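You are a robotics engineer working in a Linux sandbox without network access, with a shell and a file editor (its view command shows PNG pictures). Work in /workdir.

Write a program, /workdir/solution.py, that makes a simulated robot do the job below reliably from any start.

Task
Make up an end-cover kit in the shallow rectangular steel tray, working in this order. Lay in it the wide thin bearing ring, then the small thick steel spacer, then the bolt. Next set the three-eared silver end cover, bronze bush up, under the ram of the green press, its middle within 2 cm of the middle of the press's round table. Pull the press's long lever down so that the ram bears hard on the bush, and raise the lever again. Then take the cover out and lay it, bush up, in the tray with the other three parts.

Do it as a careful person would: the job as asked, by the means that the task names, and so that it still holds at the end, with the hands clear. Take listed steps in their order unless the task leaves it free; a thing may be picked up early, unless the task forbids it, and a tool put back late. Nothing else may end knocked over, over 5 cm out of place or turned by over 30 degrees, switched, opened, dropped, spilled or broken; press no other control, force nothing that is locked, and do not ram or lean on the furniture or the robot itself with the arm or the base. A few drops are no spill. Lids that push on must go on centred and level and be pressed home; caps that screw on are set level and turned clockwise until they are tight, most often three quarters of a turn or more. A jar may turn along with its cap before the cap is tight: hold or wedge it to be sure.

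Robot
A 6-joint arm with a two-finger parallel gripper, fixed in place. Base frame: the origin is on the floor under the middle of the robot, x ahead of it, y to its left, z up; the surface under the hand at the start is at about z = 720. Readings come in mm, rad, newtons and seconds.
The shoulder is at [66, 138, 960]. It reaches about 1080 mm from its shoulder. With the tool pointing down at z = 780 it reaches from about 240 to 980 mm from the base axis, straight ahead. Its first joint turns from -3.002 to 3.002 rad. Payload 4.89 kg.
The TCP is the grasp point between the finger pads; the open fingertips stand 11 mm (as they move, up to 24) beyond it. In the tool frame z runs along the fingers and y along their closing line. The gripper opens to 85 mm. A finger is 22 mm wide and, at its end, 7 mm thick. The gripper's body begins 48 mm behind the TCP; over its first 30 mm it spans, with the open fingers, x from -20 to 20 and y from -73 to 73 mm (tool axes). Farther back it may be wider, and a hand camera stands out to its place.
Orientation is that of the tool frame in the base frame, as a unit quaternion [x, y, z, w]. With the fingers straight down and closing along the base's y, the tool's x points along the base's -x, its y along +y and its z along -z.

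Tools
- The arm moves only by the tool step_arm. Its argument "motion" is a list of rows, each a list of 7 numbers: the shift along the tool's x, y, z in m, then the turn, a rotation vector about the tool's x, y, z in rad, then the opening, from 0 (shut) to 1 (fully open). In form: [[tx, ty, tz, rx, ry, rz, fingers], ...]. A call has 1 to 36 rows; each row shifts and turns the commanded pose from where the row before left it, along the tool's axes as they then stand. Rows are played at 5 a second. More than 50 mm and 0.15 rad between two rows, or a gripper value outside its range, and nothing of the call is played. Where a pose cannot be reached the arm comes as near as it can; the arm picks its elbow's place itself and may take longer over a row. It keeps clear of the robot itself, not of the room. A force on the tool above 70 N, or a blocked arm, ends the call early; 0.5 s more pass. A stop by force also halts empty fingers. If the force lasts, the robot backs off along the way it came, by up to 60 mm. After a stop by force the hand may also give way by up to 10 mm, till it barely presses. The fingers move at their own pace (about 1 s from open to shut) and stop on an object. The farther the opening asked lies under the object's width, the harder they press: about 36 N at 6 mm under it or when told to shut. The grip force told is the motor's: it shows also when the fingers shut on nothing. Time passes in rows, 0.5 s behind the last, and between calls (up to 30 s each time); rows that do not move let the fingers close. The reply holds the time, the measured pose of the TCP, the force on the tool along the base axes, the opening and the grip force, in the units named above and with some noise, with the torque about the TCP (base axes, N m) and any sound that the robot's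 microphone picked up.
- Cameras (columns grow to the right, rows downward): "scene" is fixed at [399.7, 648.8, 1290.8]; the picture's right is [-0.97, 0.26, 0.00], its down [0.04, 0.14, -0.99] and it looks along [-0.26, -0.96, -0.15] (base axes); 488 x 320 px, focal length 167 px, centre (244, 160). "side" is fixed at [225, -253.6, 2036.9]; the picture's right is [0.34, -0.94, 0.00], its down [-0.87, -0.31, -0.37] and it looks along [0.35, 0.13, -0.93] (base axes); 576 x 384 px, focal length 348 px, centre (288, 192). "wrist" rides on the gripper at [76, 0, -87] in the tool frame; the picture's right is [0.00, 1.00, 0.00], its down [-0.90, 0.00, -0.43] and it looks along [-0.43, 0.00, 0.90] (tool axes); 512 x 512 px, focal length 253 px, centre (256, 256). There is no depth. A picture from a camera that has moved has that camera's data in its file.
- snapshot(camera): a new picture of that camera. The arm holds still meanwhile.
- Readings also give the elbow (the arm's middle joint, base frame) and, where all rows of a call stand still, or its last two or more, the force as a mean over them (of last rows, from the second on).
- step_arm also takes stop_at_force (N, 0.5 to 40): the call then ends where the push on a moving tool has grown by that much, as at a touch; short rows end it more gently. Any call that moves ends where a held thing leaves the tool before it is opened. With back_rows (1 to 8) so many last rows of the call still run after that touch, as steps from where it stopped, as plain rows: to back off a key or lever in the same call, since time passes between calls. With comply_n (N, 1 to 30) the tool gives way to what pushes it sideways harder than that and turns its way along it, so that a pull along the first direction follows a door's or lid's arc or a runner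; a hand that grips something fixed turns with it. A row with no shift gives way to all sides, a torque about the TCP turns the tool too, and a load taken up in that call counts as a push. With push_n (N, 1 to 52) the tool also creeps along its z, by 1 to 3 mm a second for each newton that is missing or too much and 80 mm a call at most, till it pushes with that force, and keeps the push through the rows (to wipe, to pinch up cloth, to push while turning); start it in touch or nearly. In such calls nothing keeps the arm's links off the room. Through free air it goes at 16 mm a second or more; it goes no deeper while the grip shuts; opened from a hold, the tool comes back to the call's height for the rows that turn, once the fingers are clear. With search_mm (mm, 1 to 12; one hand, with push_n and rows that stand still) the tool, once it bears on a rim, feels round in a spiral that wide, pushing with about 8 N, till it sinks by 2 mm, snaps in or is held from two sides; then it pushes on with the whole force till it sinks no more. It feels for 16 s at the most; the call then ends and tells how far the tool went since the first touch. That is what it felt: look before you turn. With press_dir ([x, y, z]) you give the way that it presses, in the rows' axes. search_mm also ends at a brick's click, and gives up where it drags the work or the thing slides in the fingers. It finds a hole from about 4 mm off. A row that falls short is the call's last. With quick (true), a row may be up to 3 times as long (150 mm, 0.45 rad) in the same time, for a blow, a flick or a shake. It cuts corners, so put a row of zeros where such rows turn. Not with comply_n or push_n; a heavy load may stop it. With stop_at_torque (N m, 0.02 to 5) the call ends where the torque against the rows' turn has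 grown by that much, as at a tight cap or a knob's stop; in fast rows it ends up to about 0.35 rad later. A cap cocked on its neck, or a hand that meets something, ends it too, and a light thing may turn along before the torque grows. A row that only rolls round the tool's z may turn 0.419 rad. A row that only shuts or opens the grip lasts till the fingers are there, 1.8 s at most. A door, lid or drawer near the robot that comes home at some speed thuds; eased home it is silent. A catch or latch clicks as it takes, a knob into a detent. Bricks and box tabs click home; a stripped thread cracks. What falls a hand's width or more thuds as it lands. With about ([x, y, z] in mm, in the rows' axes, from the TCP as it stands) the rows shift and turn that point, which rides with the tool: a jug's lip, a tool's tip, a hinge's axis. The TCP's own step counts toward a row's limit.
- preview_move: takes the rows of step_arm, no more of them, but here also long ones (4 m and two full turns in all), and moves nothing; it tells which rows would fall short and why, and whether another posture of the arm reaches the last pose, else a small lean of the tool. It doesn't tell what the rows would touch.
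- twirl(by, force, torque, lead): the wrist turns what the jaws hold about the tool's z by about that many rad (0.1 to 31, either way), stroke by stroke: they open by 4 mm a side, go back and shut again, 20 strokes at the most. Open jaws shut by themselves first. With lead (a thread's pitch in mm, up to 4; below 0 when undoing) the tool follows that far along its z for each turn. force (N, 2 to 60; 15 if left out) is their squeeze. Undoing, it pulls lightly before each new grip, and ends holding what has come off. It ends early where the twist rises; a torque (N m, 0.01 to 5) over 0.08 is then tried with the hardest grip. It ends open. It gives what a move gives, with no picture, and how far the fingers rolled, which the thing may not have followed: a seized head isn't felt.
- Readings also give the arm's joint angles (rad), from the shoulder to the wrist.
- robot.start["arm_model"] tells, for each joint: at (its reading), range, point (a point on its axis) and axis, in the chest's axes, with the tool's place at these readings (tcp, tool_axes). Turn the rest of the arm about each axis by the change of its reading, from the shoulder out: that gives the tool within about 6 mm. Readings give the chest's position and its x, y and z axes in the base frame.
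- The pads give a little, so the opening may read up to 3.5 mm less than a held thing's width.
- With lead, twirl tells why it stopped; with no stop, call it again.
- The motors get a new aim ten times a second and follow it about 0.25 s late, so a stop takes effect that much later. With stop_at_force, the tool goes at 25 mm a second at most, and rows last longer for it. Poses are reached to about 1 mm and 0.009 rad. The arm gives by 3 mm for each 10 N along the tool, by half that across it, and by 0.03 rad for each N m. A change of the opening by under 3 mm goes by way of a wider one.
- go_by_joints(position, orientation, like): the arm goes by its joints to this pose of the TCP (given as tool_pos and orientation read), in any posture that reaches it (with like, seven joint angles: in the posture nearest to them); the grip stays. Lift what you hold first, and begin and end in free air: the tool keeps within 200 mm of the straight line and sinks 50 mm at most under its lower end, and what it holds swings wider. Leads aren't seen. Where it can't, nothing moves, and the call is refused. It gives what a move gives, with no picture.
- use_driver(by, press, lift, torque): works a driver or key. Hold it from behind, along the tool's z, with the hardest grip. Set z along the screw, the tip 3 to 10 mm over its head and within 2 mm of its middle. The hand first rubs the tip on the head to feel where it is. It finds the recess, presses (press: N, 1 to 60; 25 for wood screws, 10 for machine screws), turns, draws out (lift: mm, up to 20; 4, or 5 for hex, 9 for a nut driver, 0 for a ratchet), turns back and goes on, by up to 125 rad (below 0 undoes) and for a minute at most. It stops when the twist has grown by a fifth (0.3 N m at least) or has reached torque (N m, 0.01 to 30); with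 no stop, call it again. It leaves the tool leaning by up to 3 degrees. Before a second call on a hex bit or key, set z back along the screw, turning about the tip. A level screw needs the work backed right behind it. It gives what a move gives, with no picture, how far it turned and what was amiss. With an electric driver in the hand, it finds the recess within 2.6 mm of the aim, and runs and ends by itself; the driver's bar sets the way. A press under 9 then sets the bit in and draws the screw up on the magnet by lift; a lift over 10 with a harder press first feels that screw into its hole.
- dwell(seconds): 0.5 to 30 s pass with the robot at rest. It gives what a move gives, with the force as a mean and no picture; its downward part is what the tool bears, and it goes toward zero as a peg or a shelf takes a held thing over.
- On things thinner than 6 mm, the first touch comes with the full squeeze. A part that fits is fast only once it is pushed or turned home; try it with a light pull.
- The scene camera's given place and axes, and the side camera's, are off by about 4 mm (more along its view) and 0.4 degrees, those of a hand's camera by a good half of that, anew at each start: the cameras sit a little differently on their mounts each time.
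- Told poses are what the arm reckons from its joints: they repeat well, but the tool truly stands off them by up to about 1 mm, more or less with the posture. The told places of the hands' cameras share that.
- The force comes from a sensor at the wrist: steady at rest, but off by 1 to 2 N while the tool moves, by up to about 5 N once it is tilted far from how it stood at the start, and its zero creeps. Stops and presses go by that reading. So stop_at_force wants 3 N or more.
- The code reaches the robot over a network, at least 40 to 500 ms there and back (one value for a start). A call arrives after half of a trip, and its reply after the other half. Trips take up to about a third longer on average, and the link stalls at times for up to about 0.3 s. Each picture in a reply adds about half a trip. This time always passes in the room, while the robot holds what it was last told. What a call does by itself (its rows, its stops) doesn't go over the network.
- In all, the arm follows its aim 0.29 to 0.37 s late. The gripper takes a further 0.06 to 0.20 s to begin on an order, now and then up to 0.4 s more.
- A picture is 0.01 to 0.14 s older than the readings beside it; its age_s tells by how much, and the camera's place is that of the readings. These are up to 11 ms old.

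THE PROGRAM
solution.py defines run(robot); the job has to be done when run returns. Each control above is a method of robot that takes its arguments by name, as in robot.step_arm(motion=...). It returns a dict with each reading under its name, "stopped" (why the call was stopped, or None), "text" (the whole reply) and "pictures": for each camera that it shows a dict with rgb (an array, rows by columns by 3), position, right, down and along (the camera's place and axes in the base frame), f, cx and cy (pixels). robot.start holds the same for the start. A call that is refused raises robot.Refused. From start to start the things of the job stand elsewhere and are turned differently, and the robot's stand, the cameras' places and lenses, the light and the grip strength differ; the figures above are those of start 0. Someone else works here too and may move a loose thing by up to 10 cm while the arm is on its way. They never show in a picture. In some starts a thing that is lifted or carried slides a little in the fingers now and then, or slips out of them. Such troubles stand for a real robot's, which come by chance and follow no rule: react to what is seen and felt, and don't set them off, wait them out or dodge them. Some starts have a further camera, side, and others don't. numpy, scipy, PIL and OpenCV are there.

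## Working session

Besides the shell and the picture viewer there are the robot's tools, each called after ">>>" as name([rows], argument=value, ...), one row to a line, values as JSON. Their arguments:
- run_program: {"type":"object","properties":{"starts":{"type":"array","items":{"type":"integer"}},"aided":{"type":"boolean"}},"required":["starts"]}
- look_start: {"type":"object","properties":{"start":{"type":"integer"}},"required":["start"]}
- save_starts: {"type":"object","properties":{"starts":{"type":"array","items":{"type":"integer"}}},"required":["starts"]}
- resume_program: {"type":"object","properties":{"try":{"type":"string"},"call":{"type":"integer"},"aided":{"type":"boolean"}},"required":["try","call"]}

Start 0 reads:
t: 0.0
tool_pos: [368.8, 120.2, 1418.2]
orientation: [0.0, 1.0, 0.0, 0.0]
force: [0.0, 0.0, 0.0]
torque: [0.0, 0.0, 0.0]
gripper_width: 85.2
grasp_force: 0.0
joint angles: [-0.045, -0.166, 0.0, 0.937, 0.771, 1.571, -0.045]
elbow: [-10.0, 10.1, 1379.0]
chest position: [0.0, -0.0, 960.0]
chest axes: [[1.0, -0.0002, 0.0], [0.0002, 1.0, 0.0], [0.0, 0.0, 1.0]]
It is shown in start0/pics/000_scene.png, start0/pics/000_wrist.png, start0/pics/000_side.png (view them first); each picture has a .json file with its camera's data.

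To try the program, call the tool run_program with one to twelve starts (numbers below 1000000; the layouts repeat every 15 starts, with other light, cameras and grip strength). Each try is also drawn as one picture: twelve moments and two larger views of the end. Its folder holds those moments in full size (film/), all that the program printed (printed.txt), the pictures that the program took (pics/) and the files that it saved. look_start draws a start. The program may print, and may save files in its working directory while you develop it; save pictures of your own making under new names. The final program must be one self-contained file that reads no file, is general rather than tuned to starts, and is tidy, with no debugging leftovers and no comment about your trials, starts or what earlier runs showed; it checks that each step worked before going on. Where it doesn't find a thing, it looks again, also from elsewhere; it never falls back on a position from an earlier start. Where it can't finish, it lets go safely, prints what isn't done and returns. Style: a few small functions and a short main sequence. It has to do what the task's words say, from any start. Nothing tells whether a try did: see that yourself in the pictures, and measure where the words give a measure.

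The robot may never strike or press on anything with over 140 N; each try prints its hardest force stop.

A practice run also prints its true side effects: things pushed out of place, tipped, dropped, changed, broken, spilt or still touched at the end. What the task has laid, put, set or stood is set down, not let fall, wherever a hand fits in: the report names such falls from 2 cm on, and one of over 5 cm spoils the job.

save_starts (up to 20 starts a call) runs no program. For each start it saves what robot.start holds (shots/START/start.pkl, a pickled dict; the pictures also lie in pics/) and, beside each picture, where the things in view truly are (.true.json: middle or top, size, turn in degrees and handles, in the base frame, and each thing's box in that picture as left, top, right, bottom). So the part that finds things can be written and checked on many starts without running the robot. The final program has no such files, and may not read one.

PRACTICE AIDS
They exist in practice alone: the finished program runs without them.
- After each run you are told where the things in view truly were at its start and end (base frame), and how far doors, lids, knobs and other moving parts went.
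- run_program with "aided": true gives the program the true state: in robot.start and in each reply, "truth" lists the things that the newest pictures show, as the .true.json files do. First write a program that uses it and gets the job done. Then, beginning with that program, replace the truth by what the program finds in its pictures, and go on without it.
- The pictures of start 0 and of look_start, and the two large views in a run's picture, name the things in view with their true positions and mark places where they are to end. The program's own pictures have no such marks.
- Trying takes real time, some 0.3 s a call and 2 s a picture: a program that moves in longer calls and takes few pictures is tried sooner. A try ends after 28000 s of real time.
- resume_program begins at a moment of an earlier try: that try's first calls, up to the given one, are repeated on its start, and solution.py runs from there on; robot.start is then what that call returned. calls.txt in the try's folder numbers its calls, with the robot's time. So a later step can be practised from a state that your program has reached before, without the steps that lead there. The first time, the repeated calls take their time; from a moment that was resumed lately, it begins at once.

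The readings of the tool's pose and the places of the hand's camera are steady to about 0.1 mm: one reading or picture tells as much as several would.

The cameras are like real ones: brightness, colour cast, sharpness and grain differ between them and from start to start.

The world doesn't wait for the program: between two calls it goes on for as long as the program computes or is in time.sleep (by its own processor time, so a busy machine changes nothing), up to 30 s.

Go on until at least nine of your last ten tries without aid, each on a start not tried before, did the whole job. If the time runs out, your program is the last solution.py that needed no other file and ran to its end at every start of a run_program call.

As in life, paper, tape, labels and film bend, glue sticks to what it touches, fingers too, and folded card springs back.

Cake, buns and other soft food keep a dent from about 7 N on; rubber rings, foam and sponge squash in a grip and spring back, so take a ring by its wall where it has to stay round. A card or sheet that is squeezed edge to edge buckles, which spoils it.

```bash
cd /workdir; ls -laR . | head -50; cat start0/pics/*.json; nproc; free -g; python3 -V; pip list 2>/dev/null
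```

```text
.:
total 16
drwxr-xr-x  4 agent agent 4096 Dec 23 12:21 .
drwxr-xr-x 22 root  root  4096 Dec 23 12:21 ..
drwxr-xr-x  2 agent agent 4096 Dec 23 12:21 pics
drwxr-xr-x  3 agent agent 4096 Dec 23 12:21 start0

./pics:
total 8
drwxr-xr-x 2 agent agent 4096 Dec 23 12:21 .
drwxr-xr-x 4 agent agent 4096 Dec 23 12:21 ..

./start0:
total 12
drwxr-xr-x 3 agent agent 4096 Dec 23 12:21 .
drwxr-xr-x 4 agent agent 4096 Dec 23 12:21 ..
drwxr-xr-x 2 agent agent 4096 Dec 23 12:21 pics

./start0/pics:
total 952
drwxr-xr-x 2 agent agent   4096 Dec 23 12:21 .
drwxr-xr-x 3 agent agent   4096 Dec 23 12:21 ..
-rw-r--r-- 1 agent agent    196 Jan  1  1970 000_scene.json
-rw-r--r-- 1 agent agent 215509 Jan  1  1970 000_scene.png
-rw-r--r-- 1 agent agent    197 Jan  1  1970 000_side.json
-rw-r--r-- 1 agent agent 320553 Jan  1  1970 000_side.png
-rw-r--r-- 1 agent agent    190 Jan  1  1970 000_wrist.json
-rw-r--r-- 1 agent agent 412640 Jan  1  1970 000_wrist.png
{"position": [399.7, 648.8, 1290.8], "right": [-0.9661, 0.2581, 0.0], "down": [0.0381, 0.1425, -0.9891], "along": [-0.2553, -0.9555, -0.1475], "f": 167.2, "cx": 244.0, "cy": 160.0, "age_s": 0.098}{"position": [225.0, -253.6, 2036.9], "right": [0.3355, -0.9421, 0.0], "down": [-0.8737, -0.3111, -0.3739], "along": [0.3523, 0.1254, -0.9275], "f": 348.4, "cx": 288.0, "cy": 192.0, "age_s": 0.074}{"position": [293.0, 120.8, 1506.5], "right": [0.0005, 1.0, -0.001], "down": [0.9025, 0.0, 0.4305], "along": [0.4305, -0.0011, -0.9025], "f": 253.1, "cx": 256.0, "cy": 256.0, "age_s": 0.034}2
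               total        used        free      shared  buff/cache   available
Mem:               3           0           3           0           0           3
Swap:              0           0           0
Python 3.13.15
```

View /workdir/start0/pics/000_scene.png

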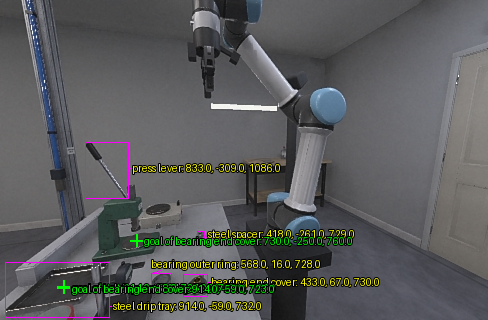

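View /workdir/start0/pics/000_wrist.png

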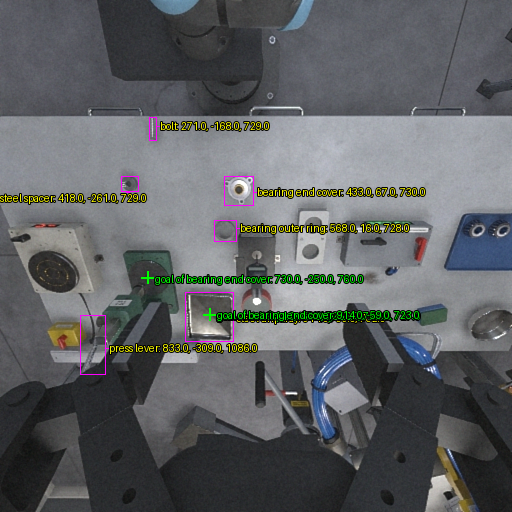

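View /workdir/start0/pics/000_side.png

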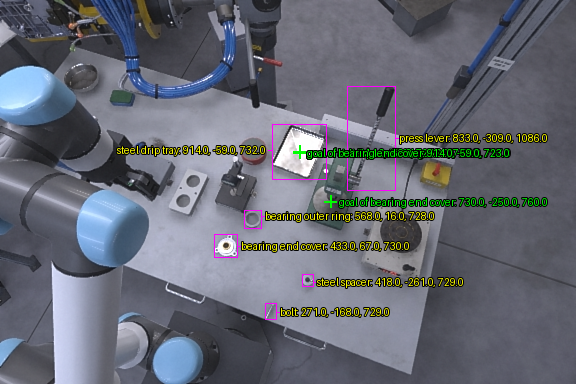

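>>> save_starts(starts=[0,1,2,3,4,5,6,7,8,9,10,11,12,13,14,15,16,17,18,19])

```text
shots/0: start.pkl, pics/000_scene.true.json, pics/000_wrist.true.json, pics/000_side.true.json
shots/1: start.pkl, pics/000_scene.true.json, pics/000_wrist.true.json, pics/000_side.true.json
shots/2: start.pkl, pics/000_scene.true.json, pics/000_wrist.true.json, pics/000_side.true.json
shots/3: start.pkl, pics/000_scene.true.json, pics/000_wrist.true.json, pics/000_side.true.json
shots/4: start.pkl, pics/000_scene.true.json, pics/000_wrist.true.json, pics/000_side.true.json
shots/5: start.pkl, pics/000_scene.true.json, pics/000_wrist.true.json, pics/000_side.true.json
shots/6: start.pkl, pics/000_scene.true.json, pics/000_wrist.true.json, pics/000_side.true.json
shots/7: start.pkl, pics/000_scene.true.json, pics/000_wrist.true.json, pics/000_side.true.json
shots/8: start.pkl, pics/000_scene.true.json, pics/000_wrist.true.json, pics/000_side.true.json
shots/9: start.pkl, pics/000_scene.true.json, pics/000_wrist.true.json, pics/000_side.true.json
shots/10: start.pkl, pics/000_scene.true.json, pics/000_wrist.true.json, pics/000_side.true.json
shots/11: start.pkl, pics/000_scene.true.json, pics/000_wrist.true.json, pics/000_side.true.json
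shots/12: start.pkl, pics/000_scene.true.json, pics/000_wrist.true.json, pics/000_side.true.json
shots/13: start.pkl, pics/000_scene.true.json, pics/000_wrist.true.json, pics/000_side.true.json
shots/14: start.pkl, pics/000_scene.true.json, pics/000_wrist.true.json, pics/000_side.true.json
shots/15: start.pkl, pics/000_scene.true.json, pics/000_wrist.true.json, pics/000_side.true.json
shots/16: start.pkl, pics/000_scene.true.json, pics/000_wrist.true.json, pics/000_side.true.json
shots/17: start.pkl, pics/000_scene.true.json, pics/000_wrist.true.json, pics/000_side.true.json
shots/18: start.pkl, pics/000_scene.true.json, pics/000_wrist.true.json, pics/000_side.true.json
shots/19: start.pkl, pics/000_scene.true.json, pics/000_wrist.true.json, pics/000_side.true.json
```

```bash
cd /workdir; ls -R shots/0; cat shots/0/pics/000_wrist.true.json; echo; cat shots/0/pics/000_side.true.json; echo; python3 -c "
import pickle
d=pickle.load(open('shots/0/start.pkl','rb'))
for k,v in d.items():
    if k=='pictures':
        for c,p in v.items(): print(c,{kk:(vv if kk!='rgb' else vv.shape) for kk,vv in p.items()})
    else: print(k,v)
"; python3 -c "
import numpy, scipy, cv2, PIL; print(numpy.__version__, scipy.__version__, cv2.__version__, PIL.__version__)
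import importlib
for m in ['torch','sklearn','skimage','matplotlib','numba','jax','mujoco']:
    try: importlib.import_module(m); print(m,'ok')
    except Exception as e: print(m,'no')
"; which gcc g++ cc clang
```

```text
shots/0:
pics
start.pkl

shots/0/pics:
000_scene.json
000_scene.png
000_scene.true.json
000_side.json
000_side.png
000_side.true.json
000_wrist.json
000_wrist.png
000_wrist.true.json
{"time_s": 0.0, "things": [{"name": "bearing outer ring", "centre": [568.0, 16.0, 728.0], "size": [69.0, 66.0, 16.0], "yaw": -10.0, "tilt": 0, "foot_top_z": [720.0, 736.0], "box": [214, 220, 236, 241]}, {"name": "steel drip tray", "centre": [914.0, -59.0, 732.0], "size": [170.0, 210.0, 25.0], "yaw": 87.0, "tilt": 0, "foot_top_z": [720.0, 745.0], "box": [185, 292, 233, 341]}, {"name": "steel spacer", "centre": [418.0, -261.0, 729.0], "size": [42.0, 42.0, 18.0], "yaw": 6.0, "tilt": 0, "foot_top_z": [720.0, 738.0], "box": [121, 176, 138, 191]}, {"name": "bolt", "centre": [271.0, -168.0, 729.0], "size": [58.0, 20.0, 17.0], "yaw": 171.0, "tilt": 0, "foot_top_z": [720.0, 737.0], "box": [149, 117, 156, 140]}, {"name": "bearing end cover", "centre": [433.0, 67.0, 730.0], "size": [84.0, 84.0, 20.0], "yaw": 98.0, "tilt": 0, "foot_top_z": [720.0, 740.0], "box": [224, 176, 253, 205]}, {"name": "arbor press table", "top": [730.0, -250.0, 760.0], "size": [120.0, 120.0], "yaw": -90.0}, {"name": "press lever", "centre": [833.0, -309.0, 1086.0], "handles": [[892.0, -310.0, 1215.0]], "moves": "turns", "axis": [0.0, -1.0, 0.0], "pivot": [764.0, -310.0, 938.0], "now": -0.0, "shut_open": [0.0, 118.0], "box": [80, 315, 105, 374]}, {"name": "steel drip tray", "top": [914.0, -59.0, 723.0], "size": [158.0, 198.0], "yaw": 87.0}]}
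{"time_s": 0.0, "things": [{"name": "bearing outer ring", "centre": [568.0, 16.0, 728.0], "size": [69.0, 66.0, 16.0], "yaw": -10.0, "tilt": 0, "foot_top_z": [720.0, 736.0], "box": [244, 210, 261, 228]}, {"name": "steel drip tray", "centre": [914.0, -59.0, 732.0], "size": [170.0, 210.0, 25.0], "yaw": 87.0, "tilt": 0, "foot_top_z": [720.0, 745.0], "box": [272, 124, 326, 179]}, {"name": "steel spacer", "centre": [418.0, -261.0, 729.0], "size": [42.0, 42.0, 18.0], "yaw": 6.0, "tilt": 0, "foot_top_z": [720.0, 738.0], "box": [302, 274, 313, 286]}, {"name": "bolt", "centre": [271.0, -168.0, 729.0], "size": [58.0, 20.0, 17.0], "yaw": 171.0, "tilt": 0, "foot_top_z": [720.0, 737.0], "box": [265, 303, 276, 319]}, {"name": "bearing end cover", "centre": [433.0, 67.0, 730.0], "size": [84.0, 84.0, 20.0], "yaw": 98.0, "tilt": 0, "foot_top_z": [720.0, 740.0], "box": [214, 234, 237, 257]}, {"name": "arbor press table", "top": [730.0, -250.0, 760.0], "size": [120.0, 120.0], "yaw": -90.0}, {"name": "press lever", "centre": [833.0, -309.0, 1086.0], "handles": [[892.0, -310.0, 1215.0]], "moves": "turns", "axis": [0.0, -1.0, 0.0], "pivot": [764.0, -310.0, 938.0], "now": -0.0, "shut_open": [0.0, 118.0], "box": [347, 86, 395, 190]}, {"name": "steel drip tray", "top": [914.0, -59.0, 723.0], "size": [158.0, 198.0], "yaw": 87.0}]}
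stopped None
text t: 0.0
tool_pos: [368.8, 120.2, 1418.2]
orientation: [0.0, 1.0, 0.0, 0.0]
force: [0.0, 0.0, 0.0]
torque: [0.0, 0.0, 0.0]
gripper_width: 85.2
grasp_force: 0.0
joint angles: [-0.045, -0.166, 0.0, 0.937, 0.771, 1.571, -0.045]
elbow: [-10.0, 10.1, 1379.0]
chest position: [0.0, -0.0, 960.0]
chest axes: [[1.0, -0.0002, 0.0], [0.0002, 1.0, 0.0], [0.0, 0.0, 1.0]]
t 0.0
tool_pos [368.8, 120.2, 1418.2]
orientation [0.0, 1.0, 0.0, 0.0]
force [0.0, 0.0, 0.0]
torque [0.0, 0.0, 0.0]
gripper_width 85.2
grasp_force 0.0
joint angles [-0.045, -0.166, 0.0, 0.937, 0.771, 1.571, -0.045]
elbow [-10.0, 10.1, 1379.0]
chest position [0.0, -0.0, 960.0]
chest axes [[1.0, -0.0002, 0.0], [0.0002, 1.0, 0.0], [0.0, 0.0, 1.0]]
scene {'position': array([ 399.7,  648.8, 1290.8]), 'right': array([-0.9661,  0.2581,  0.    ]), 'down': array([ 0.0381,  0.1425, -0.9891]), 'along': array([-0.2553, -0.9555, -0.1475]), 'f': 167.2, 'cx': 244.0, 'cy': 160.0, 'age_s': 0.098, 'rgb': (320, 488, 3)}
wrist {'position': array([ 293. ,  120.8, 1506.5]), 'right': array([ 5.e-04,  1.e+00, -1.e-03]), 'down': array([0.9025, 0.    , 0.4305]), 'along': array([ 0.4305, -0.0011, -0.9025]), 'f': 253.1, 'cx': 256.0, 'cy': 256.0, 'age_s': 0.034, 'rgb': (512, 512, 3)}
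side {'position': array([ 225. , -253.6, 2036.9]), 'right': array([ 0.3355, -0.9421,  0.    ]), 'down': array([-0.8737, -0.3111, -0.3739]), 'along': array([ 0.3523,  0.1254, -0.9275]), 'f': 348.4, 'cx': 288.0, 'cy': 192.0, 'age_s': 0.074, 'rgb': (384, 576, 3)}
arm_model {'at': [-0.0452, -0.16581, 0.0, 0.93672, 0.77126, 1.57045, -0.04468], 'range': [[-2.96706, 2.96706], [-1.65806, 1.95477], [0.0, 0.0], [0.03491, 2.86234], [-1.15192, 4.76475], [-2.96706, 2.96706], [-3.05433, 3.05433]], 'point': [[60.0, 0.0, 0.0], [66.2, 137.9, 0.0], [66.2, 137.9, 0.0], [-9.7, 10.2, 419.2], [263.1, -2.2, 700.4], [268.8, 124.7, 700.4], [368.8, 120.2, 600.4]], 'axis': [[0.0, 0.0, 1.0], [0.0452, 0.999, 0.0], [0.0, 0.0, 0.0], [0.0452, 0.999, 0.0], [-0.0452, -0.999, 0.0], [-0.999, 0.0452, -0.0003], [0.0003, 0.0004, -1.0]], 'slides': [False, False, False, False, False, False, False], 'tcp': [368.8, 120.3, 458.3], 'tool_axes': [[-1.0, 0.0005, -0.0003], [0.0005, 1.0, 0.0004], [0.0003, 0.0004, -1.0]]}
2.3.5 1.16.1 4.12.0 12.3.0
torch no
sklearn no
skimage no
matplotlib no
numba no
jax no
mujoco okwhich: no gcc in (/usr/local/sbin:/usr/local/bin:/usr/sbin:/usr/bin:/sbin:/bin)
which: no g++ in (/usr/local/sbin:/usr/local/bin:/usr/sbin:/usr/bin:/sbin:/bin)
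which: no cc in (/usr/local/sbin:/usr/local/bin:/usr/sbin:/usr/bin:/sbin:/bin)
which: no clang in (/usr/local/sbin:/usr/local/bin:/usr/sbin:/usr/bin:/sbin:/bin)
```

```bash
cd /workdir; mkdir -p dev; cat > dev/summ.py <<'E'
import pickle, json, glob
for s in range(20):
    d=pickle.load(open(f'shots/{s}/start.pkl','rb'))
    print('==',s,d['tool_pos'],d['orientation'],d['joint angles'],d['chest position'],list(d['pictures']),[ (p['rgb'].shape[:2],p['f']) for p in d['pictures'].values()])
    seen={}
    for f in sorted(glob.glob(f'shots/{s}/pics/*.true.json')):
        for t in json.load(open(f))['things']:
            k=t['name']+('T' if 'top' in t else '')
            seen.setdefault(k,(t,[]))[1].append(f.split('_')[-1][:2])
    for k,(t,c) in sorted(seen.items()):
        print('   ',k,{a:b for a,b in t.items() if a not in('name','box','moves','tilt')},c)
E
python3 dev/summ.py | cut -c1-260 | head -150
```

```text
== 0 [368.8, 120.2, 1418.2] [0.0, 1.0, 0.0, 0.0] [-0.045, -0.166, 0.0, 0.937, 0.771, 1.571, -0.045] [0.0, -0.0, 960.0] ['scene', 'wrist', 'side'] [((320, 488), 167.2), ((512, 512), 253.1), ((384, 576), 348.4)]
    arbor press tableT {'top': [730.0, -250.0, 760.0], 'size': [120.0, 120.0], 'yaw': -90.0} ['sc', 'si', 'wr']
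    bearing end cover {'centre': [433.0, 67.0, 730.0], 'size': [84.0, 84.0, 20.0], 'yaw': 98.0, 'foot_top_z': [720.0, 740.0]} ['sc', 'si', 'wr']
    bearing outer ring {'centre': [568.0, 16.0, 728.0], 'size': [69.0, 66.0, 16.0], 'yaw': -10.0, 'foot_top_z': [720.0, 736.0]} ['sc', 'si', 'wr']
    bolt {'centre': [271.0, -168.0, 729.0], 'size': [58.0, 20.0, 17.0], 'yaw': 171.0, 'foot_top_z': [720.0, 737.0]} ['sc', 'si', 'wr']
    press lever {'centre': [833.0, -309.0, 1086.0], 'handles': [[892.0, -310.0, 1215.0]], 'axis': [0.0, -1.0, 0.0], 'pivot': [764.0, -310.0, 938.0], 'now': -0.0, 'shut_open': [0.0, 118.0]} ['sc', 'si', 'wr']
    steel drip tray {'centre': [914.0, -59.0, 732.0], 'size': [170.0, 210.0, 25.0], 'yaw': 87.0, 'foot_top_z': [720.0, 745.0]} ['sc', 'si', 'wr']
    steel drip trayT {'top': [914.0, -59.0, 723.0], 'size': [158.0, 198.0], 'yaw': 87.0} ['sc', 'si', 'wr']
    steel spacer {'centre': [418.0, -261.0, 729.0], 'size': [42.0, 42.0, 18.0], 'yaw': 6.0, 'foot_top_z': [720.0, 738.0]} ['sc', 'si', 'wr']
== 1 [377.7, -89.3, 1400.2] [0.0, 1.0, 0.0, 0.0] [-0.693, -0.204, 0.0, 1.03, 0.826, 1.571, -0.693] [0.0, -0.1, 960.0] ['scene', 'wrist', 'side'] [((320, 488), 188.6), ((512, 512), 253.1), ((384, 576), 316.2)]
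    arbor press tableT {'top': [730.0, -400.0, 760.0], 'size': [120.0, 120.0], 'yaw': -90.0} ['sc', 'si', 'wr']
    bearing end cover {'centre': [543.0, -253.0, 730.0], 'size': [84.0, 84.0, 20.0], 'yaw': 91.0, 'foot_top_z': [720.0, 740.0]} ['sc', 'si', 'wr']
    bearing outer ring {'centre': [520.0, -374.0, 728.0], 'size': [69.0, 66.0, 16.0], 'yaw': 175.0, 'foot_top_z': [720.0, 736.0]} ['sc', 'si', 'wr']
    bolt {'centre': [461.0, -60.0, 729.0], 'size': [58.0, 20.0, 17.0], 'yaw': 64.0, 'foot_top_z': [720.0, 737.0]} ['sc', 'si', 'wr']
    press lever {'centre': [833.0, -459.0, 1086.0], 'handles': [[892.0, -460.0, 1215.0]], 'axis': [0.0, -1.0, 0.0], 'pivot': [764.0, -460.0, 938.0], 'now': -0.0, 'shut_open': [0.0, 118.0]} ['sc', 'si', 'wr']
    steel drip tray {'centre': [905.0, -237.0, 732.0], 'size': [170.0, 210.0, 25.0], 'yaw': 88.0, 'foot_top_z': [720.0, 745.0]} ['sc', 'si', 'wr']
    steel drip trayT {'top': [905.0, -237.0, 723.0], 'size': [158.0, 198.0], 'yaw': 88.0} ['sc', 'si', 'wr']
    steel spacer {'centre': [278.0, -222.0, 729.0], 'size': [42.0, 42.0, 18.0], 'yaw': -28.0, 'foot_top_z': [720.0, 738.0]} ['sc', 'si', 'wr']
== 2 [398.7, -171.0, 1375.8] [0.0, 1.0, 0.0, 0.001] [-0.829, -0.138, 0.0, 1.059, 0.925, 1.569, -0.829] [0.1, -0.1, 959.9] ['scene', 'wrist', 'side'] [((320, 488), 186.2), ((512, 512), 253.1), ((384, 576), 422.4)]
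    arbor press tableT {'top': [780.0, -350.0, 760.0], 'size': [120.0, 120.0], 'yaw': -90.0} ['sc', 'si', 'wr']
    bearing end cover {'centre': [510.0, -142.0, 730.0], 'size': [84.0, 84.0, 20.0], 'yaw': -96.0, 'foot_top_z': [720.0, 740.0]} ['sc', 'si', 'wr']
    bearing outer ring {'centre': [623.0, -275.0, 728.0], 'size': [69.0, 66.0, 16.0], 'yaw': -47.0, 'foot_top_z': [720.0, 736.0]} ['sc', 'si', 'wr']
    bolt {'centre': [530.0, -31.0, 729.0], 'size': [58.0, 20.0, 17.0], 'yaw': 1.0, 'foot_top_z': [720.0, 737.0]} ['sc', 'si', 'wr']
    press lever {'centre': [883.0, -409.0, 1086.0], 'handles': [[942.0, -410.0, 1215.0]], 'axis': [0.0, -1.0, 0.0], 'pivot': [814.0, -410.0, 938.0], 'now': -0.0, 'shut_open': [0.0, 118.0]} ['sc', 'si', 'wr']
    steel drip tray {'centre': [911.0, -150.0, 732.0], 'size': [170.0, 210.0, 25.0], 'yaw': -98.0, 'foot_top_z': [720.0, 745.0]} ['sc', 'si', 'wr']
    steel drip trayT {'top': [911.0, -150.0, 723.0], 'size': [158.0, 198.0], 'yaw': -98.0} ['sc', 'si', 'wr']
    steel spacer {'centre': [571.0, -494.0, 729.0], 'size': [42.0, 42.0, 18.0], 'yaw': -112.0, 'foot_top_z': [720.0, 738.0]} ['sc', 'si', 'wr']
== 3 [218.1, -321.1, 1415.7] [0.0, 1.0, 0.001, 0.0] [-1.497, -0.11, 0.0, 0.901, 0.791, 1.571, -1.497] [-0.0, -0.0, 960.0] ['scene', 'wrist', 'side'] [((320, 488), 178.8), ((512, 512), 253.1), ((384, 576), 447.1)]
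    arbor press tableT {'top': [446.0, -728.0, 760.0], 'size': [120.0, 120.0], 'yaw': -135.0} ['sc', 'si', 'wr']
    bearing end cover {'centre': [439.0, -354.0, 730.0], 'size': [84.0, 84.0, 20.0], 'yaw': -127.0, 'foot_top_z': [720.0, 740.0]} ['sc', 'si', 'wr']
    bearing outer ring {'centre': [518.0, -534.0, 728.0], 'size': [69.0, 66.0, 16.0], 'yaw': -127.0, 'foot_top_z': [720.0, 736.0]} ['sc', 'si', 'wr']
    bolt {'centre': [319.0, -323.0, 729.0], 'size': [58.0, 20.0, 17.0], 'yaw': -145.0, 'foot_top_z': [720.0, 737.0]} ['sc', 'si', 'wr']
    press lever {'centre': [477.0, -842.0, 1086.0], 'handles': [[518.0, -885.0, 1215.0]], 'axis': [-0.71, -0.71, 0.0], 'pivot': [427.0, -795.0, 938.0], 'now': -0.0, 'shut_open': [0.0, 118.0]} ['sc', 'si', 'wr']
    steel drip tray {'centre': [659.0, -687.0, 732.0], 'size': [170.0, 210.0, 25.0], 'yaw': -135.0, 'foot_top_z': [720.0, 745.0]} ['sc', 'si', 'wr']
    steel drip trayT {'top': [659.0, -687.0, 723.0], 'size': [158.0, 198.0], 'yaw': -135.0} ['sc', 'si', 'wr']
    steel spacer {'centre': [214.0, -633.0, 729.0], 'size': [42.0, 42.0, 18.0], 'yaw': 95.0, 'foot_top_z': [720.0, 738.0]} ['sc', 'si', 'wr']
== 4 [387.9, -15.9, 1375.1] [0.0, 1.0, 0.0, 0.001] [-0.469, -0.253, 0.0, 1.147, 0.895, 1.571, -0.469] [-0.1, 0.1, 960.0] ['scene', 'wrist', 'side'] [((320, 488), 163.5), ((512, 512), 253.1), ((384, 576), 365.7)]
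    arbor press tableT {'top': [780.0, -350.0, 760.0], 'size': [120.0, 120.0], 'yaw': -90.0} ['sc', 'si', 'wr']
    bearing end cover {'centre': [564.0, 67.0, 730.0], 'size': [84.0, 84.0, 20.0], 'yaw': -90.0, 'foot_top_z': [720.0, 740.0]} ['sc', 'si', 'wr']
    bearing outer ring {'centre': [581.0, -94.0, 728.0], 'size': [69.0, 66.0, 16.0], 'yaw': 68.0, 'foot_top_z': [720.0, 736.0]} ['sc', 'si', 'wr']
    bolt {'centre': [449.0, -45.0, 729.0], 'size': [58.0, 20.0, 17.0], 'yaw': 135.0, 'foot_top_z': [720.0, 737.0]} ['sc', 'si', 'wr']
    press lever {'centre': [883.0, -409.0, 1086.0], 'handles': [[942.0, -410.0, 1215.0]], 'axis': [0.0, -1.0, 0.0], 'pivot': [814.0, -410.0, 938.0], 'now': -0.0, 'shut_open': [0.0, 118.0]} ['sc', 'si', 'wr']
    steel drip tray {'centre': [889.0, -170.0, 732.0], 'size': [170.0, 210.0, 25.0], 'yaw': -90.0, 'foot_top_z': [720.0, 745.0]} ['sc', 'si', 'wr']
    steel drip trayT {'top': [889.0, -170.0, 723.0], 'size': [158.0, 198.0], 'yaw': -90.0} ['sc', 'si', 'wr']
    steel spacer {'centre': [480.0, -418.0, 729.0], 'size': [42.0, 42.0, 18.0], 'yaw': -131.0, 'foot_top_z': [720.0, 738.0]} ['sc', 'si', 'wr']
== 5 [351.1, -164.5, 1397.1] [0.001, 1.0, 0.001, -0.002] [-0.925, -0.197, 0.0, 1.035, 0.833, 1.573, -0.923] [-0.2, -0.1, 960.1] ['scene', 'wrist', 'side'] [((320, 488), 171.4), ((512, 512), 253.1), ((384, 576), 486.0)]
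    arbor press tableT {'top': [730.0, -400.0, 760.0], 'size': [120.0, 120.0], 'yaw': -90.0} ['sc', 'si', 'wr']
    bearing end cover {'centre': [513.0, -127.0, 730.0], 'size': [84.0, 84.0, 20.0], 'yaw': 173.0, 'foot_top_z': [720.0, 740.0]} ['sc', 'si', 'wr']
    bearing outer ring {'centre': [428.0, -553.0, 728.0], 'size': [69.0, 66.0, 16.0], 'yaw': -118.0, 'foot_top_z': [720.0, 736.0]} ['sc', 'si', 'wr']
    bolt {'centre': [326.0, -459.0, 729.0], 'size': [58.0, 20.0, 17.0], 'yaw': -45.0, 'foot_top_z': [720.0, 737.0]} ['sc', 'si', 'wr']
    press lever {'centre': [833.0, -459.0, 1086.0], 'handles': [[892.0, -460.0, 1215.0]], 'axis': [0.0, -1.0, 0.0], 'pivot': [764.0, -460.0, 938.0], 'now': -0.0, 'shut_open': [0.0, 118.0]} ['sc', 'si', 'wr']
    steel drip tray {'centre': [852.0, -233.0, 732.0], 'size': [170.0, 210.0, 25.0], 'yaw': 81.0, 'foot_top_z': [720.0, 745.0]} ['sc', 'si', 'wr']
    steel drip trayT {'top': [852.0, -233.0, 723.0], 'size': [158.0, 198.0], 'yaw': 81.0} ['sc', 'si', 'wr']
    steel spacer {'centre': [361.0, -135.0, 729.0], 'size': [42.0, 42.0, 18.0], 'yaw': 140.0, 'foot_top_z': [720.0, 738.0]} ['sc', 'si', 'wr']
== 6 [265.6, -282.7, 1374.4] [0.001, 1.0, 0.0, 0.0] [-1.335, -0.206, 0.0, 1.117, 0.911, 1.571, -1.333] [0.0, 0.2, 960.1] ['scene', 'wrist', 'side'] [((320, 488), 241.6), ((512, 512), 253.1), ((384, 576), 506.9)]
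    arbor press tableT {'top': [730.0, -300.0, 760.0], 'size': [120.0, 120.0], 'yaw': -90.0} ['sc', 'si', 'wr']
    bearing end cover {'centre': [539.0, -120.0, 730.0], 'size': [84.0, 84.0, 20.0], 'yaw': -6.0, 'foot_top_z': [720.0, 740.0]} ['sc', 'si', 'wr']
    bearing outer ring {'centre': [523.0, -305.0, 728.0], 'size': [69.0, 66.0, 16.0], 'yaw': -97.0, 'foot_top_z': [720.0, 736.0]} ['sc', 'si', 'wr']
    bolt {'centre': [406.0, -106.0, 729.0], 'size': [58.0, 20.0, 17.0], 'yaw': 53.0, 'foot_top_z': [720.0, 737.0]} ['sc', 'si', 'wr']
    press lever {'centre': [833.0, -359.0, 1086.0], 'handles': [[892.0, -360.0, 1215.0]], 'axis': [0.0, -1.0, 0.0], 'pivot': [764.0, -360.0, 938.0], 'now': -0.0, 'shut_open': [0.0, 118.0]} ['sc', 'si', 'wr']
    steel drip tray {'centre': [839.0, -120.0, 732.0], 'size': [170.0, 210.0, 25.0], 'yaw': -90.0, 'foot_top_z': [720.0, 745.0]} ['sc', 'si', 'wr']
    steel drip trayT {'top': [839.0, -120.0, 723.0], 'size': [158.0, 198.0], 'yaw': -90.0} ['sc', 'si', 'wr']
    steel spacer {'centre': [300.0, -445.0, 729.0], 'size': [42.0, 42.0, 18.0], 'yaw': 156.0, 'foot_top_z': [720.0, 738.0]} ['sc', 'si', 'wr']
== 7 [290.9, 256.8, 1374.6] [0.0, 1.0, 0.0, 0.0] [0.44, -0.215, 0.0, 1.121, 0.908, 1.571, 0.44] [-0.0, 0.1, 960.0] ['scene', 'wrist', 'side'] [((320, 488), 187.5), ((512, 512), 253.1), ((384, 576), 371.9)]
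    arbor press tableT {'top': [600.0, 630.0, 760.0], 'size': [120.0, 120.0], 'yaw': 0.0} ['sc', 'si', 'wr']
    bearing end cover {'centre': [474.0, 589.0, 730.0], 'size': [84.0, 84.0, 20.0], 'yaw': -6.0, 'foot_top_z': [720.0, 740.0]} ['sc', 'si', 'wr']
    bearing outer ring {'centre': [657.0, 291.0, 728.0], 'size': [69.0, 66.0, 16.0], 'yaw': 147.0, 'foot_top_z': [720.0, 736.0]} ['sc', 'si', 'wr']
    bolt {'centre': [293.0, 380.0, 729.0], 'size': [58.0, 20.0, 17.0], 'yaw': -63.0, 'foot_top_z': [720.0, 737.0]} ['sc', 'si', 'wr']
    press lever {'centre': [659.0, 733.0, 1086.0], 'handles': [[660.0, 792.0, 1215.0]], 'axis': [1.0, 0.0, 0.0], 'pivot': [660.0, 664.0, 938.0], 'now': -0.0, 'shut_open': [0.0, 118.0]} ['sc', 'si', 'wr']
    steel drip tray {'centre': [436.0, 804.0, 732.0], 'size': [170.0, 210.0, 25.0], 'yaw': -15.0, 'foot_top_z': [720.0, 745.0]} ['sc', 'si', 'wr']
    steel drip trayT {'top': [436.0, 804.0, 723.0], 'size': [158.0, 198.0], 'yaw': -15.0} ['sc', 'si', 'wr']
    steel spacer {'centre': [749.0, 406.0, 729.0], 'size': [42.0, 42.0, 18.0], 'yaw': 97.0, 'foot_top_z': [720.0, 738.0]} ['sc', 'si', 'wr']
== 8 [194.5, -513.8, 1398.0] [0.0, 1.0, -0.001, 0.0] [-1.569, 0.326, 0.0, 0.459, 0.787, 1.571, -1.569] [0.1, -0.1, 960.0] ['scene', 'wrist', 'side'] [((320, 488), 210.4), ((512, 512), 253.1), ((384, 576), 401.0)]
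    arbor press tableT {'top': [780.0, -450.0, 760.0], 'size': [120.0, 120.0], 'yaw': -90.0} ['sc', 'si', 'wr']
    bearing end cover {'centre': [473.0, -119.0, 730.0], 'size': [84.0, 84.0, 20.0], 'yaw': 1.0, 'foot_top_z': [720.0, 740.0]} ['sc', 'si', 'wr']
    bearing outer ring {'centre': [492.0, -439.0, 728.0], 'size': [69.0, 66.0, 16.0], 'yaw': 54.0, 'foot_top_z': [720.0, 736.0]} ['sc', 'si', 'wr']
    bolt {'centre': [606.0, -278.0, 729.0], 'size': [58.0, 20.0, 17.0], 'yaw': -125.0, 'foot_top_z': [720.0, 737.0]} ['sc', 'si', 'wr']
    press lever {'centre': [883.0, -509.0, 1086.0], 'handles': [[942.0, -510.0, 1215.0]], 'axis': [0.0, -1.0, 0.0], 'pivot': [814.0, -510.0, 938.0], 'now': -0.0, 'shut_open': [0.0, 118.0]} ['sc', 'si', 'wr']
    steel drip tray {'centre': [962.0, -246.0, 732.0], 'size': [170.0, 210.0, 25.0], 'yaw': 48.0, 'foot_top_z': [720.0, 745.0]} ['sc', 'si', 'wr']
    steel drip trayT {'top': [962.0, -246.0, 723.0], 'size': [158.0, 198.0], 'yaw': 48.0} ['sc', 'si', 'wr']
    steel spacer {'centre': [377.0, -326.0, 729.0], 'size': [42.0, 42.0, 18.0], 'yaw': 163.0, 'foot_top_z': [720.0, 738.0]} ['sc', 'si', 'wr']
== 9 [376.6, -92.8, 1375.2] [0.0, 1.0, 0.0, 0.0] [-0.703, -0.248, 0.0, 1.143, 0.895, 1.571, -0.703] [-0.1, -0.0, 960.2] ['scene', 'wrist', 'side'] [((320, 488), 203.8), ((512, 512), 253.1), ((384, 576), 514.0)]
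    arbor press tableT {'top': [780.0, -250.0, 760.0], 'size': [120.0, 120.0], 'yaw': -90.0} ['sc', 'si', 'wr']
    bearing end cover {'centre': [485.0, 40.0, 730.0], 'size': [84.0, 84.0, 20.0], 'yaw': 180.0, 'foot_top_z': [720.0, 740.0]} ['sc', 'si', 'wr']
    bearing outer ring {'centre': [488.0, -276.0, 728.0], 'size': [69.0, 66.0, 16.0], 'yaw': 156.0, 'foot_top_z': [720.0, 736.0]} ['sc', 'si', 'wr']
    bolt {'centre': [335.0, -205.0, 729.0], 'size': [58.0, 20.0, 17.0], 'yaw': -100.0, 'foot_top_z': [720.0, 737.0]} ['sc', 'si', 'wr']
    press lever {'centre': [883.0, -309.0, 1086.0], 'handles': [[942.0, -310.0, 1215.0]], 'axis': [0.0, -1.0, 0.0], 'pivot': [814.0, -310.0, 938.0], 'now': -0.0, 'shut_open': [0.0, 118.0]} ['sc', 'si', 'wr']
    steel drip tray {'centre': [949.0, -78.0, 732.0], 'size': [170.0, 210.0, 25.0], 'yaw': -99.0, 'foot_top_z': [720.0, 745.0]} ['sc', 'si', 'wr']
    steel drip trayT {'top': [949.0, -78.0, 723.0], 'size': [158.0, 198.0], 'yaw': -99.0} ['sc', 'si', 'wr']
    steel spacer {'centre': [646.0, -155.0, 729.0], 'size': [42.0, 42.0, 18.0], 'yaw': 150.0, 'foot_top_z': [720.0, 738.0]} ['sc', 'si', 'wr']
== 10 [316.6, -224.8, 1374.7] [0.0, 1.0, 0.0, 0.0] [-1.124, -0.223, 0.0, 1.129, 0.904, 1.571, -1.124] [-0.0, 0.0, 959.9] ['scene', 'wrist', 'side'] [((320, 488), 196.7), ((512, 512), 253.1), ((384, 576), 330.9)]
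    arbor press tableT {'top': [730.0, -400.0, 760.0], 'size': [120.0, 120.0], 'yaw': -90.0} ['sc', 'si', 'wr']
    bearing end cover {'centre': [531.0, -174.0, 730.0], 'size': [84.0, 84.0, 20.0], 'yaw': -98.0, 'foot_top_z': [720.0, 740.0]} ['sc', 'si', 'wr']
    bearing outer ring {'centre': [483.0, -43.0, 728.0], 'size': [69.0, 66.0, 16.0], 'yaw': -174.0, 'foot_top_z': [720.0, 736.0]} ['sc', 'si', 'wr']
    bolt {'centre': [432.0, -239.0, 729.0], 'size': [58.0, 20.0, 17.0], 'yaw': 71.0, 'foot_top_z': [720.0, 737.0]} ['sc', 'si', 'wr']
    press lever {'centre': [833.0, -459.0, 1086.0], 'handles': [[892.0, -460.0, 1215.0]], 'axis': [0.0, -1.0, 0.0], 'pivot': [764.0, -460.0, 938.0], 'now': -0.0, 'shut_open': [0.0, 118.0]} ['sc', 'si', 'wr']
    steel drip tray {'centre': [880.0, -186.0, 732.0], 'size': [170.0, 210.0, 25.0], 'yaw': -58.0, 'foot_top_z': [720.0, 745.0]} ['sc', 'si', 'wr']
    steel drip trayT {'top': [880.0, -186.0, 723.0], 'size': [158.0, 198.0], 'yaw': -58.0} ['sc', 'si', 'wr']
    steel spacer {'centre': [625.0, -246.0, 729.0], 'size': [42.0, 42.0, 18.0], 'yaw': -119.0, 'foot_top_z': [720.0, 738.0]} ['sc', 'si', 'wr']
== 11 [177.3, 345.3, 1374.6] [-0.001, 1.0, 0.0, 0.0] [0.867, -0.171, 0.0, 1.089, 0.918, 1.571, 0.866] [-0.2, -0.0, 960.0] ['scene', 'wrist', 'side'] [((320, 488), 225.1), ((512, 512), 253.1), ((384, 576), 270.8)]
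    arbor press tableT {'top': [693.0, 269.0, 760.0], 'size': [120.0, 120.0], 'yaw': -45.0} ['sc', 'si', 'wr']
    bearing end cover {'centre': [469.0, 130.0, 730.0], 'size': [84.0, 84.0, 20.0], 'yaw': 41.0, 'foot_top_z': [720.0, 740.0]} ['sc', 'si', 'wr']
    bearing outer ring {'centre': [523.0, -120.0, 728.0], 'size': [69.0, 66.0, 16.0], 'yaw': -49.0, 'foot_top_z': [720.0, 736.0]} ['sc', 'si', 'wr']
    bolt {'centre': [282.0, 250.0, 729.0], 'size': [58.0, 20.0, 17.0], 'yaw': 163.0, 'foot_top_z': [720.0, 737.0]} ['sc', 'si', 'wr']
    press lever {'centre': [807.0, 300.0, 1086.0], 'handles': [[850.0, 341.0, 1215.0]], 'axis': [0.71, -0.71, 0.0], 'pivot': [759.0, 251.0, 938.0], 'now': -0.0, 'shut_open': [0.0, 118.0]} ['sc', 'si', 'wr']
    steel drip tray {'centre': [523.0, 345.0, 732.0], 'size': [170.0, 210.0, 25.0], 'yaw': 135.0, 'foot_top_z': [720.0, 745.0]} ['sc', 'si', 'wr']
    steel drip trayT {'top': [523.0, 345.0, 723.0], 'size': [158.0, 198.0], 'yaw': 135.0} ['sc', 'si', 'wr']
    steel spacer {'centre': [554.0, 65.0, 729.0], 'size': [42.0, 42.0, 18.0], 'yaw': 151.0, 'foot_top_z': [720.0, 738.0]} ['sc', 'si', 'wr']
== 12 [382.7, 64.3, 1374.6] [0.0, 1.0, 0.0, 0.001] [-0.222, -0.251, 0.0, 1.147, 0.897, 1.571, -0.222] [-0.1, 0.1, 960.0] ['scene', 'wrist', 'side'] [((320, 488), 197.3), ((512, 512), 253.1), ((384, 576), 349.8)]
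    arbor press tableT {'top': [730.0, -300.0, 760.0], 'size': [120.0, 120.0], 'yaw': -90.0} ['sc', 'si', 'wr']
    bearing end cover {'centre': [460.0, 152.0, 730.0], 'size': [84.0, 84.0, 20.0], 'yaw': 1.0, 'foot_top_z': [720.0, 740.0]} ['sc', 'si', 'wr']
    bearing outer ring {'centre': [429.0, -73.0, 728.0], 'size': [69.0, 66.0, 16.0], 'yaw': -133.0, 'foot_top_z': [720.0, 736.0]} ['sc', 'si', 'wr']
    bolt {'centre': [527.0, -263.0, 729.0], 'size': [58.0, 20.0, 17.0], 'yaw': 86.0, 'foot_top_z': [720.0, 737.0]} ['sc', 'si', 'wr']
    press lever {'centre': [833.0, -359.0, 1086.0], 'handles': [[892.0, -360.0, 1215.0]], 'axis': [0.0, -1.0, 0.0], 'pivot': [764.0, -360.0, 938.0], 'now': -0.0, 'shut_open': [0.0, 118.0]} ['sc', 'si', 'wr']
    steel drip tray {'centre': [886.0, -123.0, 732.0], 'size': [170.0, 210.0, 25.0], 'yaw': -109.0, 'foot_top_z': [720.0, 745.0]} ['sc', 'si', 'wr']
    steel drip trayT {'top': [886.0, -123.0, 723.0], 'size': [158.0, 198.0], 'yaw': -109.0} ['sc', 'si', 'wr']
    steel spacer {'centre': [409.0, -329.0, 729.0], 'size': [42.0, 42.0, 18.0], 'yaw': 124.0, 'foot_top_z': [720.0, 738.0]} ['sc', 'si', 'wr']
== 13 [243.8, -301.6, 1374.9] [0.0, 1.0, 0.0, 0.0] [-1.412, -0.197, 0.0, 1.108, 0.911, 1.571, -1.412] [-0.2, 0.1, 960.0] ['scene', 'wrist', 'side'] [((320, 488), 163.9), ((512, 512), 253.1), ((384, 576), 349.3)]
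    arbor press tableT {'top': [780.0, -350.0, 760.0], 'size': [120.0, 120.0], 'yaw': -90.0} ['sc', 'si', 'wr']
    bearing end cover {'centre': [492.0, 8.0, 730.0], 'size': [84.0, 84.0, 20.0], 'yaw': -98.0, 'foot_top_z': [720.0, 740.0]} ['sc', 'si', 'wr']
    bearing outer ring {'centre': [460.0, -470.0, 728.0], 'size': [69.0, 66.0, 16.0], 'yaw': 129.0, 'foot_top_z': [720.0, 736.0]} ['sc', 'si', 'wr']
    bolt {'centre': [310.0, -156.0, 729.0], 'size': [58.0, 20.0, 17.0], 'yaw': 54.0, 'foot_top_z': [720.0, 737.0]} ['sc', 'si', 'wr']
    press lever {'centre': [883.0, -409.0, 1086.0], 'handles': [[942.0, -410.0, 1215.0]], 'axis': [0.0, -1.0, 0.0], 'pivot': [814.0, -410.0, 938.0], 'now': -0.0, 'shut_open': [0.0, 118.0]} ['sc', 'si', 'wr']
    steel drip tray {'centre': [909.0, -151.0, 732.0], 'size': [170.0, 210.0, 25.0], 'yaw': -94.0, 'foot_top_z': [720.0, 745.0]} ['sc', 'si', 'wr']
    steel drip trayT {'top': [909.0, -151.0, 723.0], 'size': [158.0, 198.0], 'yaw': -94.0} ['sc', 'si', 'wr']
    steel spacer {'centre': [466.0, -100.0, 729.0], 'size': [42.0, 42.0, 18.0], 'yaw': -159.0, 'foot_top_z': [720.0, 738.0]} ['sc', 'si', 'wr']
== 14 [194.9, -335.4, 1425.9] [0.0, 1.0, -0.001, 0.0] [-1.567, -0.082, 0.0, 0.841, 0.761, 1.571, -1.569] [0.0, -0.0, 960.0] ['scene', 'wrist', 'side'] [((320, 488), 196.5), ((512, 512), 253.1), ((384, 576), 444.4)]
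    arbor press tableT {'top': [730.0, -350.0, 760.0], 'size': [120.0, 120.0], 'yaw': -90.0} ['sc', 'si', 'wr']
    bearing end cover {'centre': [390.0, -230.0, 730.0], 'size': [84.0, 84.0, 20.0], 'yaw': -175.0, 'foot_top_z': [720.0, 740.0]} ['sc', 'si', 'wr']
    bearing outer ring {'centre': [564.0, -360.0, 728.0], 'size': [69.0, 66.0, 16.0], 'yaw': -147.0, 'foot_top_z': [720.0, 736.0]} ['sc', 'si', 'wr']
    bolt {'centre': [497.0, -153.0, 729.0], 'size': [58.0, 20.0, 17.0], 'yaw': -2.0, 'foot_top_z': [720.0, 737.0]} ['sc', 'si', 'wr']
    press lever {'centre': [833.0, -409.0, 1086.0], 'handles': [[892.0, -410.0, 1215.0]], 'axis': [0.0, -1.0, 0.0], 'pivot': [764.0, -410.0, 938.0], 'now': -0.0, 'shut_open': [0.0, 118.0]} ['sc', 'si', 'wr']
    steel drip tray {'centre': [840.0, -148.0, 732.0], 'size': [170.0, 210.0, 25.0], 'yaw': 86.0, 'foot_top_z': [720.0, 745.0]} ['sc', 'si', 'wr']
    steel drip trayT {'top': [840.0, -148.0, 723.0], 'size': [158.0, 198.0], 'yaw': 86.0} ['sc', 'si', 'wr']
    steel spacer {'centre': [365.0, -434.0, 729.0], 'size': [42.0, 42.0, 18.0], 'yaw': -41.0, 'foot_top_z': [720.0, 738.0]} ['sc', 'si', 'wr']
== 15 [387.4, 14.1, 1375.1] [-0.001, 1.0, 0.0, 0.001] [-0.379, -0.255, 0.0, 1.148, 0.895, 1.571, -0.379] [0.1, -0.1, 960.0] ['scene', 'wrist', 'side'] [((320, 488), 191.6), ((512, 512), 253.1), ((384, 576), 496.4)]
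    arbor press tableT {'top': [730.0, -250.0, 760.0], 'size': [120.0, 120.0], 'yaw': -90.0} ['sc', 'si', 'wr']
    bearing end cover {'centre': [433.0, 67.0, 730.0], 'size': [84.0, 84.0, 20.0], 'yaw': 98.0, 'foot_top_z': [720.0, 740.0]} ['sc', 'si', 'wr']
    bearing outer ring {'centre': [568.0, 16.0, 728.0], 'size': [69.0, 66.0, 16.0], 'yaw': -10.0, 'foot_top_z': [720.0, 736.0]} ['sc', 'si', 'wr']
    bolt {'centre': [271.0, -168.0, 729.0], 'size': [58.0, 20.0, 17.0], 'yaw': 171.0, 'foot_top_z': [720.0, 737.0]} ['sc', 'si', 'wr']
    press lever {'centre': [833.0, -309.0, 1086.0], 'handles': [[892.0, -310.0, 1215.0]], 'axis': [0.0, -1.0, 0.0], 'pivot': [764.0, -310.0, 938.0], 'now': -0.0, 'shut_open': [0.0, 118.0]} ['sc', 'si', 'wr']
    steel drip tray {'centre': [914.0, -59.0, 732.0], 'size': [170.0, 210.0, 25.0], 'yaw': 87.0, 'foot_top_z': [720.0, 745.0]} ['sc', 'si', 'wr']
    steel drip trayT {'top': [914.0, -59.0, 723.0], 'size': [158.0, 198.0], 'yaw': 87.0} ['sc', 'si', 'wr']
    steel spacer {'centre': [418.0, -261.0, 729.0], 'size': [42.0, 42.0, 18.0], 'yaw': 6.0, 'foot_top_z': [720.0, 738.0]} ['sc', 'si', 'wr']
== 16 [375.0, -100.1, 1375.1] [0.0, 1.0, 0.0, 0.0] [-0.724, -0.248, 0.0, 1.143, 0.895, 1.571, -0.724] [0.1, -0.1, 959.8] ['scene', 'wrist', 'side'] [((320, 488), 199.3), ((512, 512), 253.1), ((384, 576), 510.3)]
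    arbor press tableT {'top': [730.0, -400.0, 760.0], 'size': [120.0, 120.0], 'yaw': -90.0} ['sc', 'si', 'wr']
    bearing end cover {'centre': [543.0, -253.0, 730.0], 'size': [84.0, 84.0, 20.0], 'yaw': 91.0, 'foot_top_z': [720.0, 740.0]} ['sc', 'si', 'wr']
    bearing outer ring {'centre': [520.0, -374.0, 728.0], 'size': [69.0, 66.0, 16.0], 'yaw': 175.0, 'foot_top_z': [720.0, 736.0]} ['sc', 'si', 'wr']
    bolt {'centre': [461.0, -60.0, 729.0], 'size': [58.0, 20.0, 17.0], 'yaw': 64.0, 'foot_top_z': [720.0, 737.0]} ['sc', 'si', 'wr']
    press lever {'centre': [833.0, -459.0, 1086.0], 'handles': [[892.0, -460.0, 1215.0]], 'axis': [0.0, -1.0, 0.0], 'pivot': [764.0, -460.0, 938.0], 'now': -0.0, 'shut_open': [0.0, 118.0]} ['sc', 'si', 'wr']
```

```bash
cd /workdir; cat > dev/mont.py <<'E'
import sys, numpy as np, cv2
from PIL import Image
def mont(files, cols, out, scale=1.0, labels=None):
    ims=[np.array(Image.open(f).convert('RGB')) if isinstance(f,str) else f for f in files]
    h=max(i.shape[0] for i in ims); w=max(i.shape[1] for i in ims)
    rows=(len(ims)+cols-1)//cols
    M=np.zeros((rows*h,cols*w,3),np.uint8)
    for k,i in enumerate(ims):
        i=i.copy()
        if labels: cv2.putText(i,str(labels[k]),(4,14),cv2.FONT_HERSHEY_SIMPLEX,0.5,(255,255,0),1)
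        M[(k//cols)*h:(k//cols)*h+i.shape[0],(k%cols)*w:(k%cols)*w+i.shape[1]]=i
    if scale!=1: M=cv2.resize(M,None,fx=scale,fy=scale,interpolation=cv2.INTER_CUBIC if scale>1 else cv2.INTER_AREA)
    Image.fromarray(M).save(out)
if __name__=='__main__':
    import pickle
    for a,b,n in [(0,6,'a'),(6,12,'b'),(12,18,'c')]:
        ds=[pickle.load(open(f'shots/{s}/start.pkl','rb')) for s in range(a,b)]
        mont([d['pictures']['wrist']['rgb'] for d in ds],3,f'dev/w_{n}.png',labels=list(range(a,b)))
        mont([d['pictures']['side']['rgb'] for d in ds],3,f'dev/s_{n}.png',labels=list(range(a,b)))
        mont([d['pictures']['scene']['rgb'] for d in ds],3,f'dev/c_{n}.png',labels=list(range(a,b)))
E
python3 dev/mont.py
```

```text
(no output)
```

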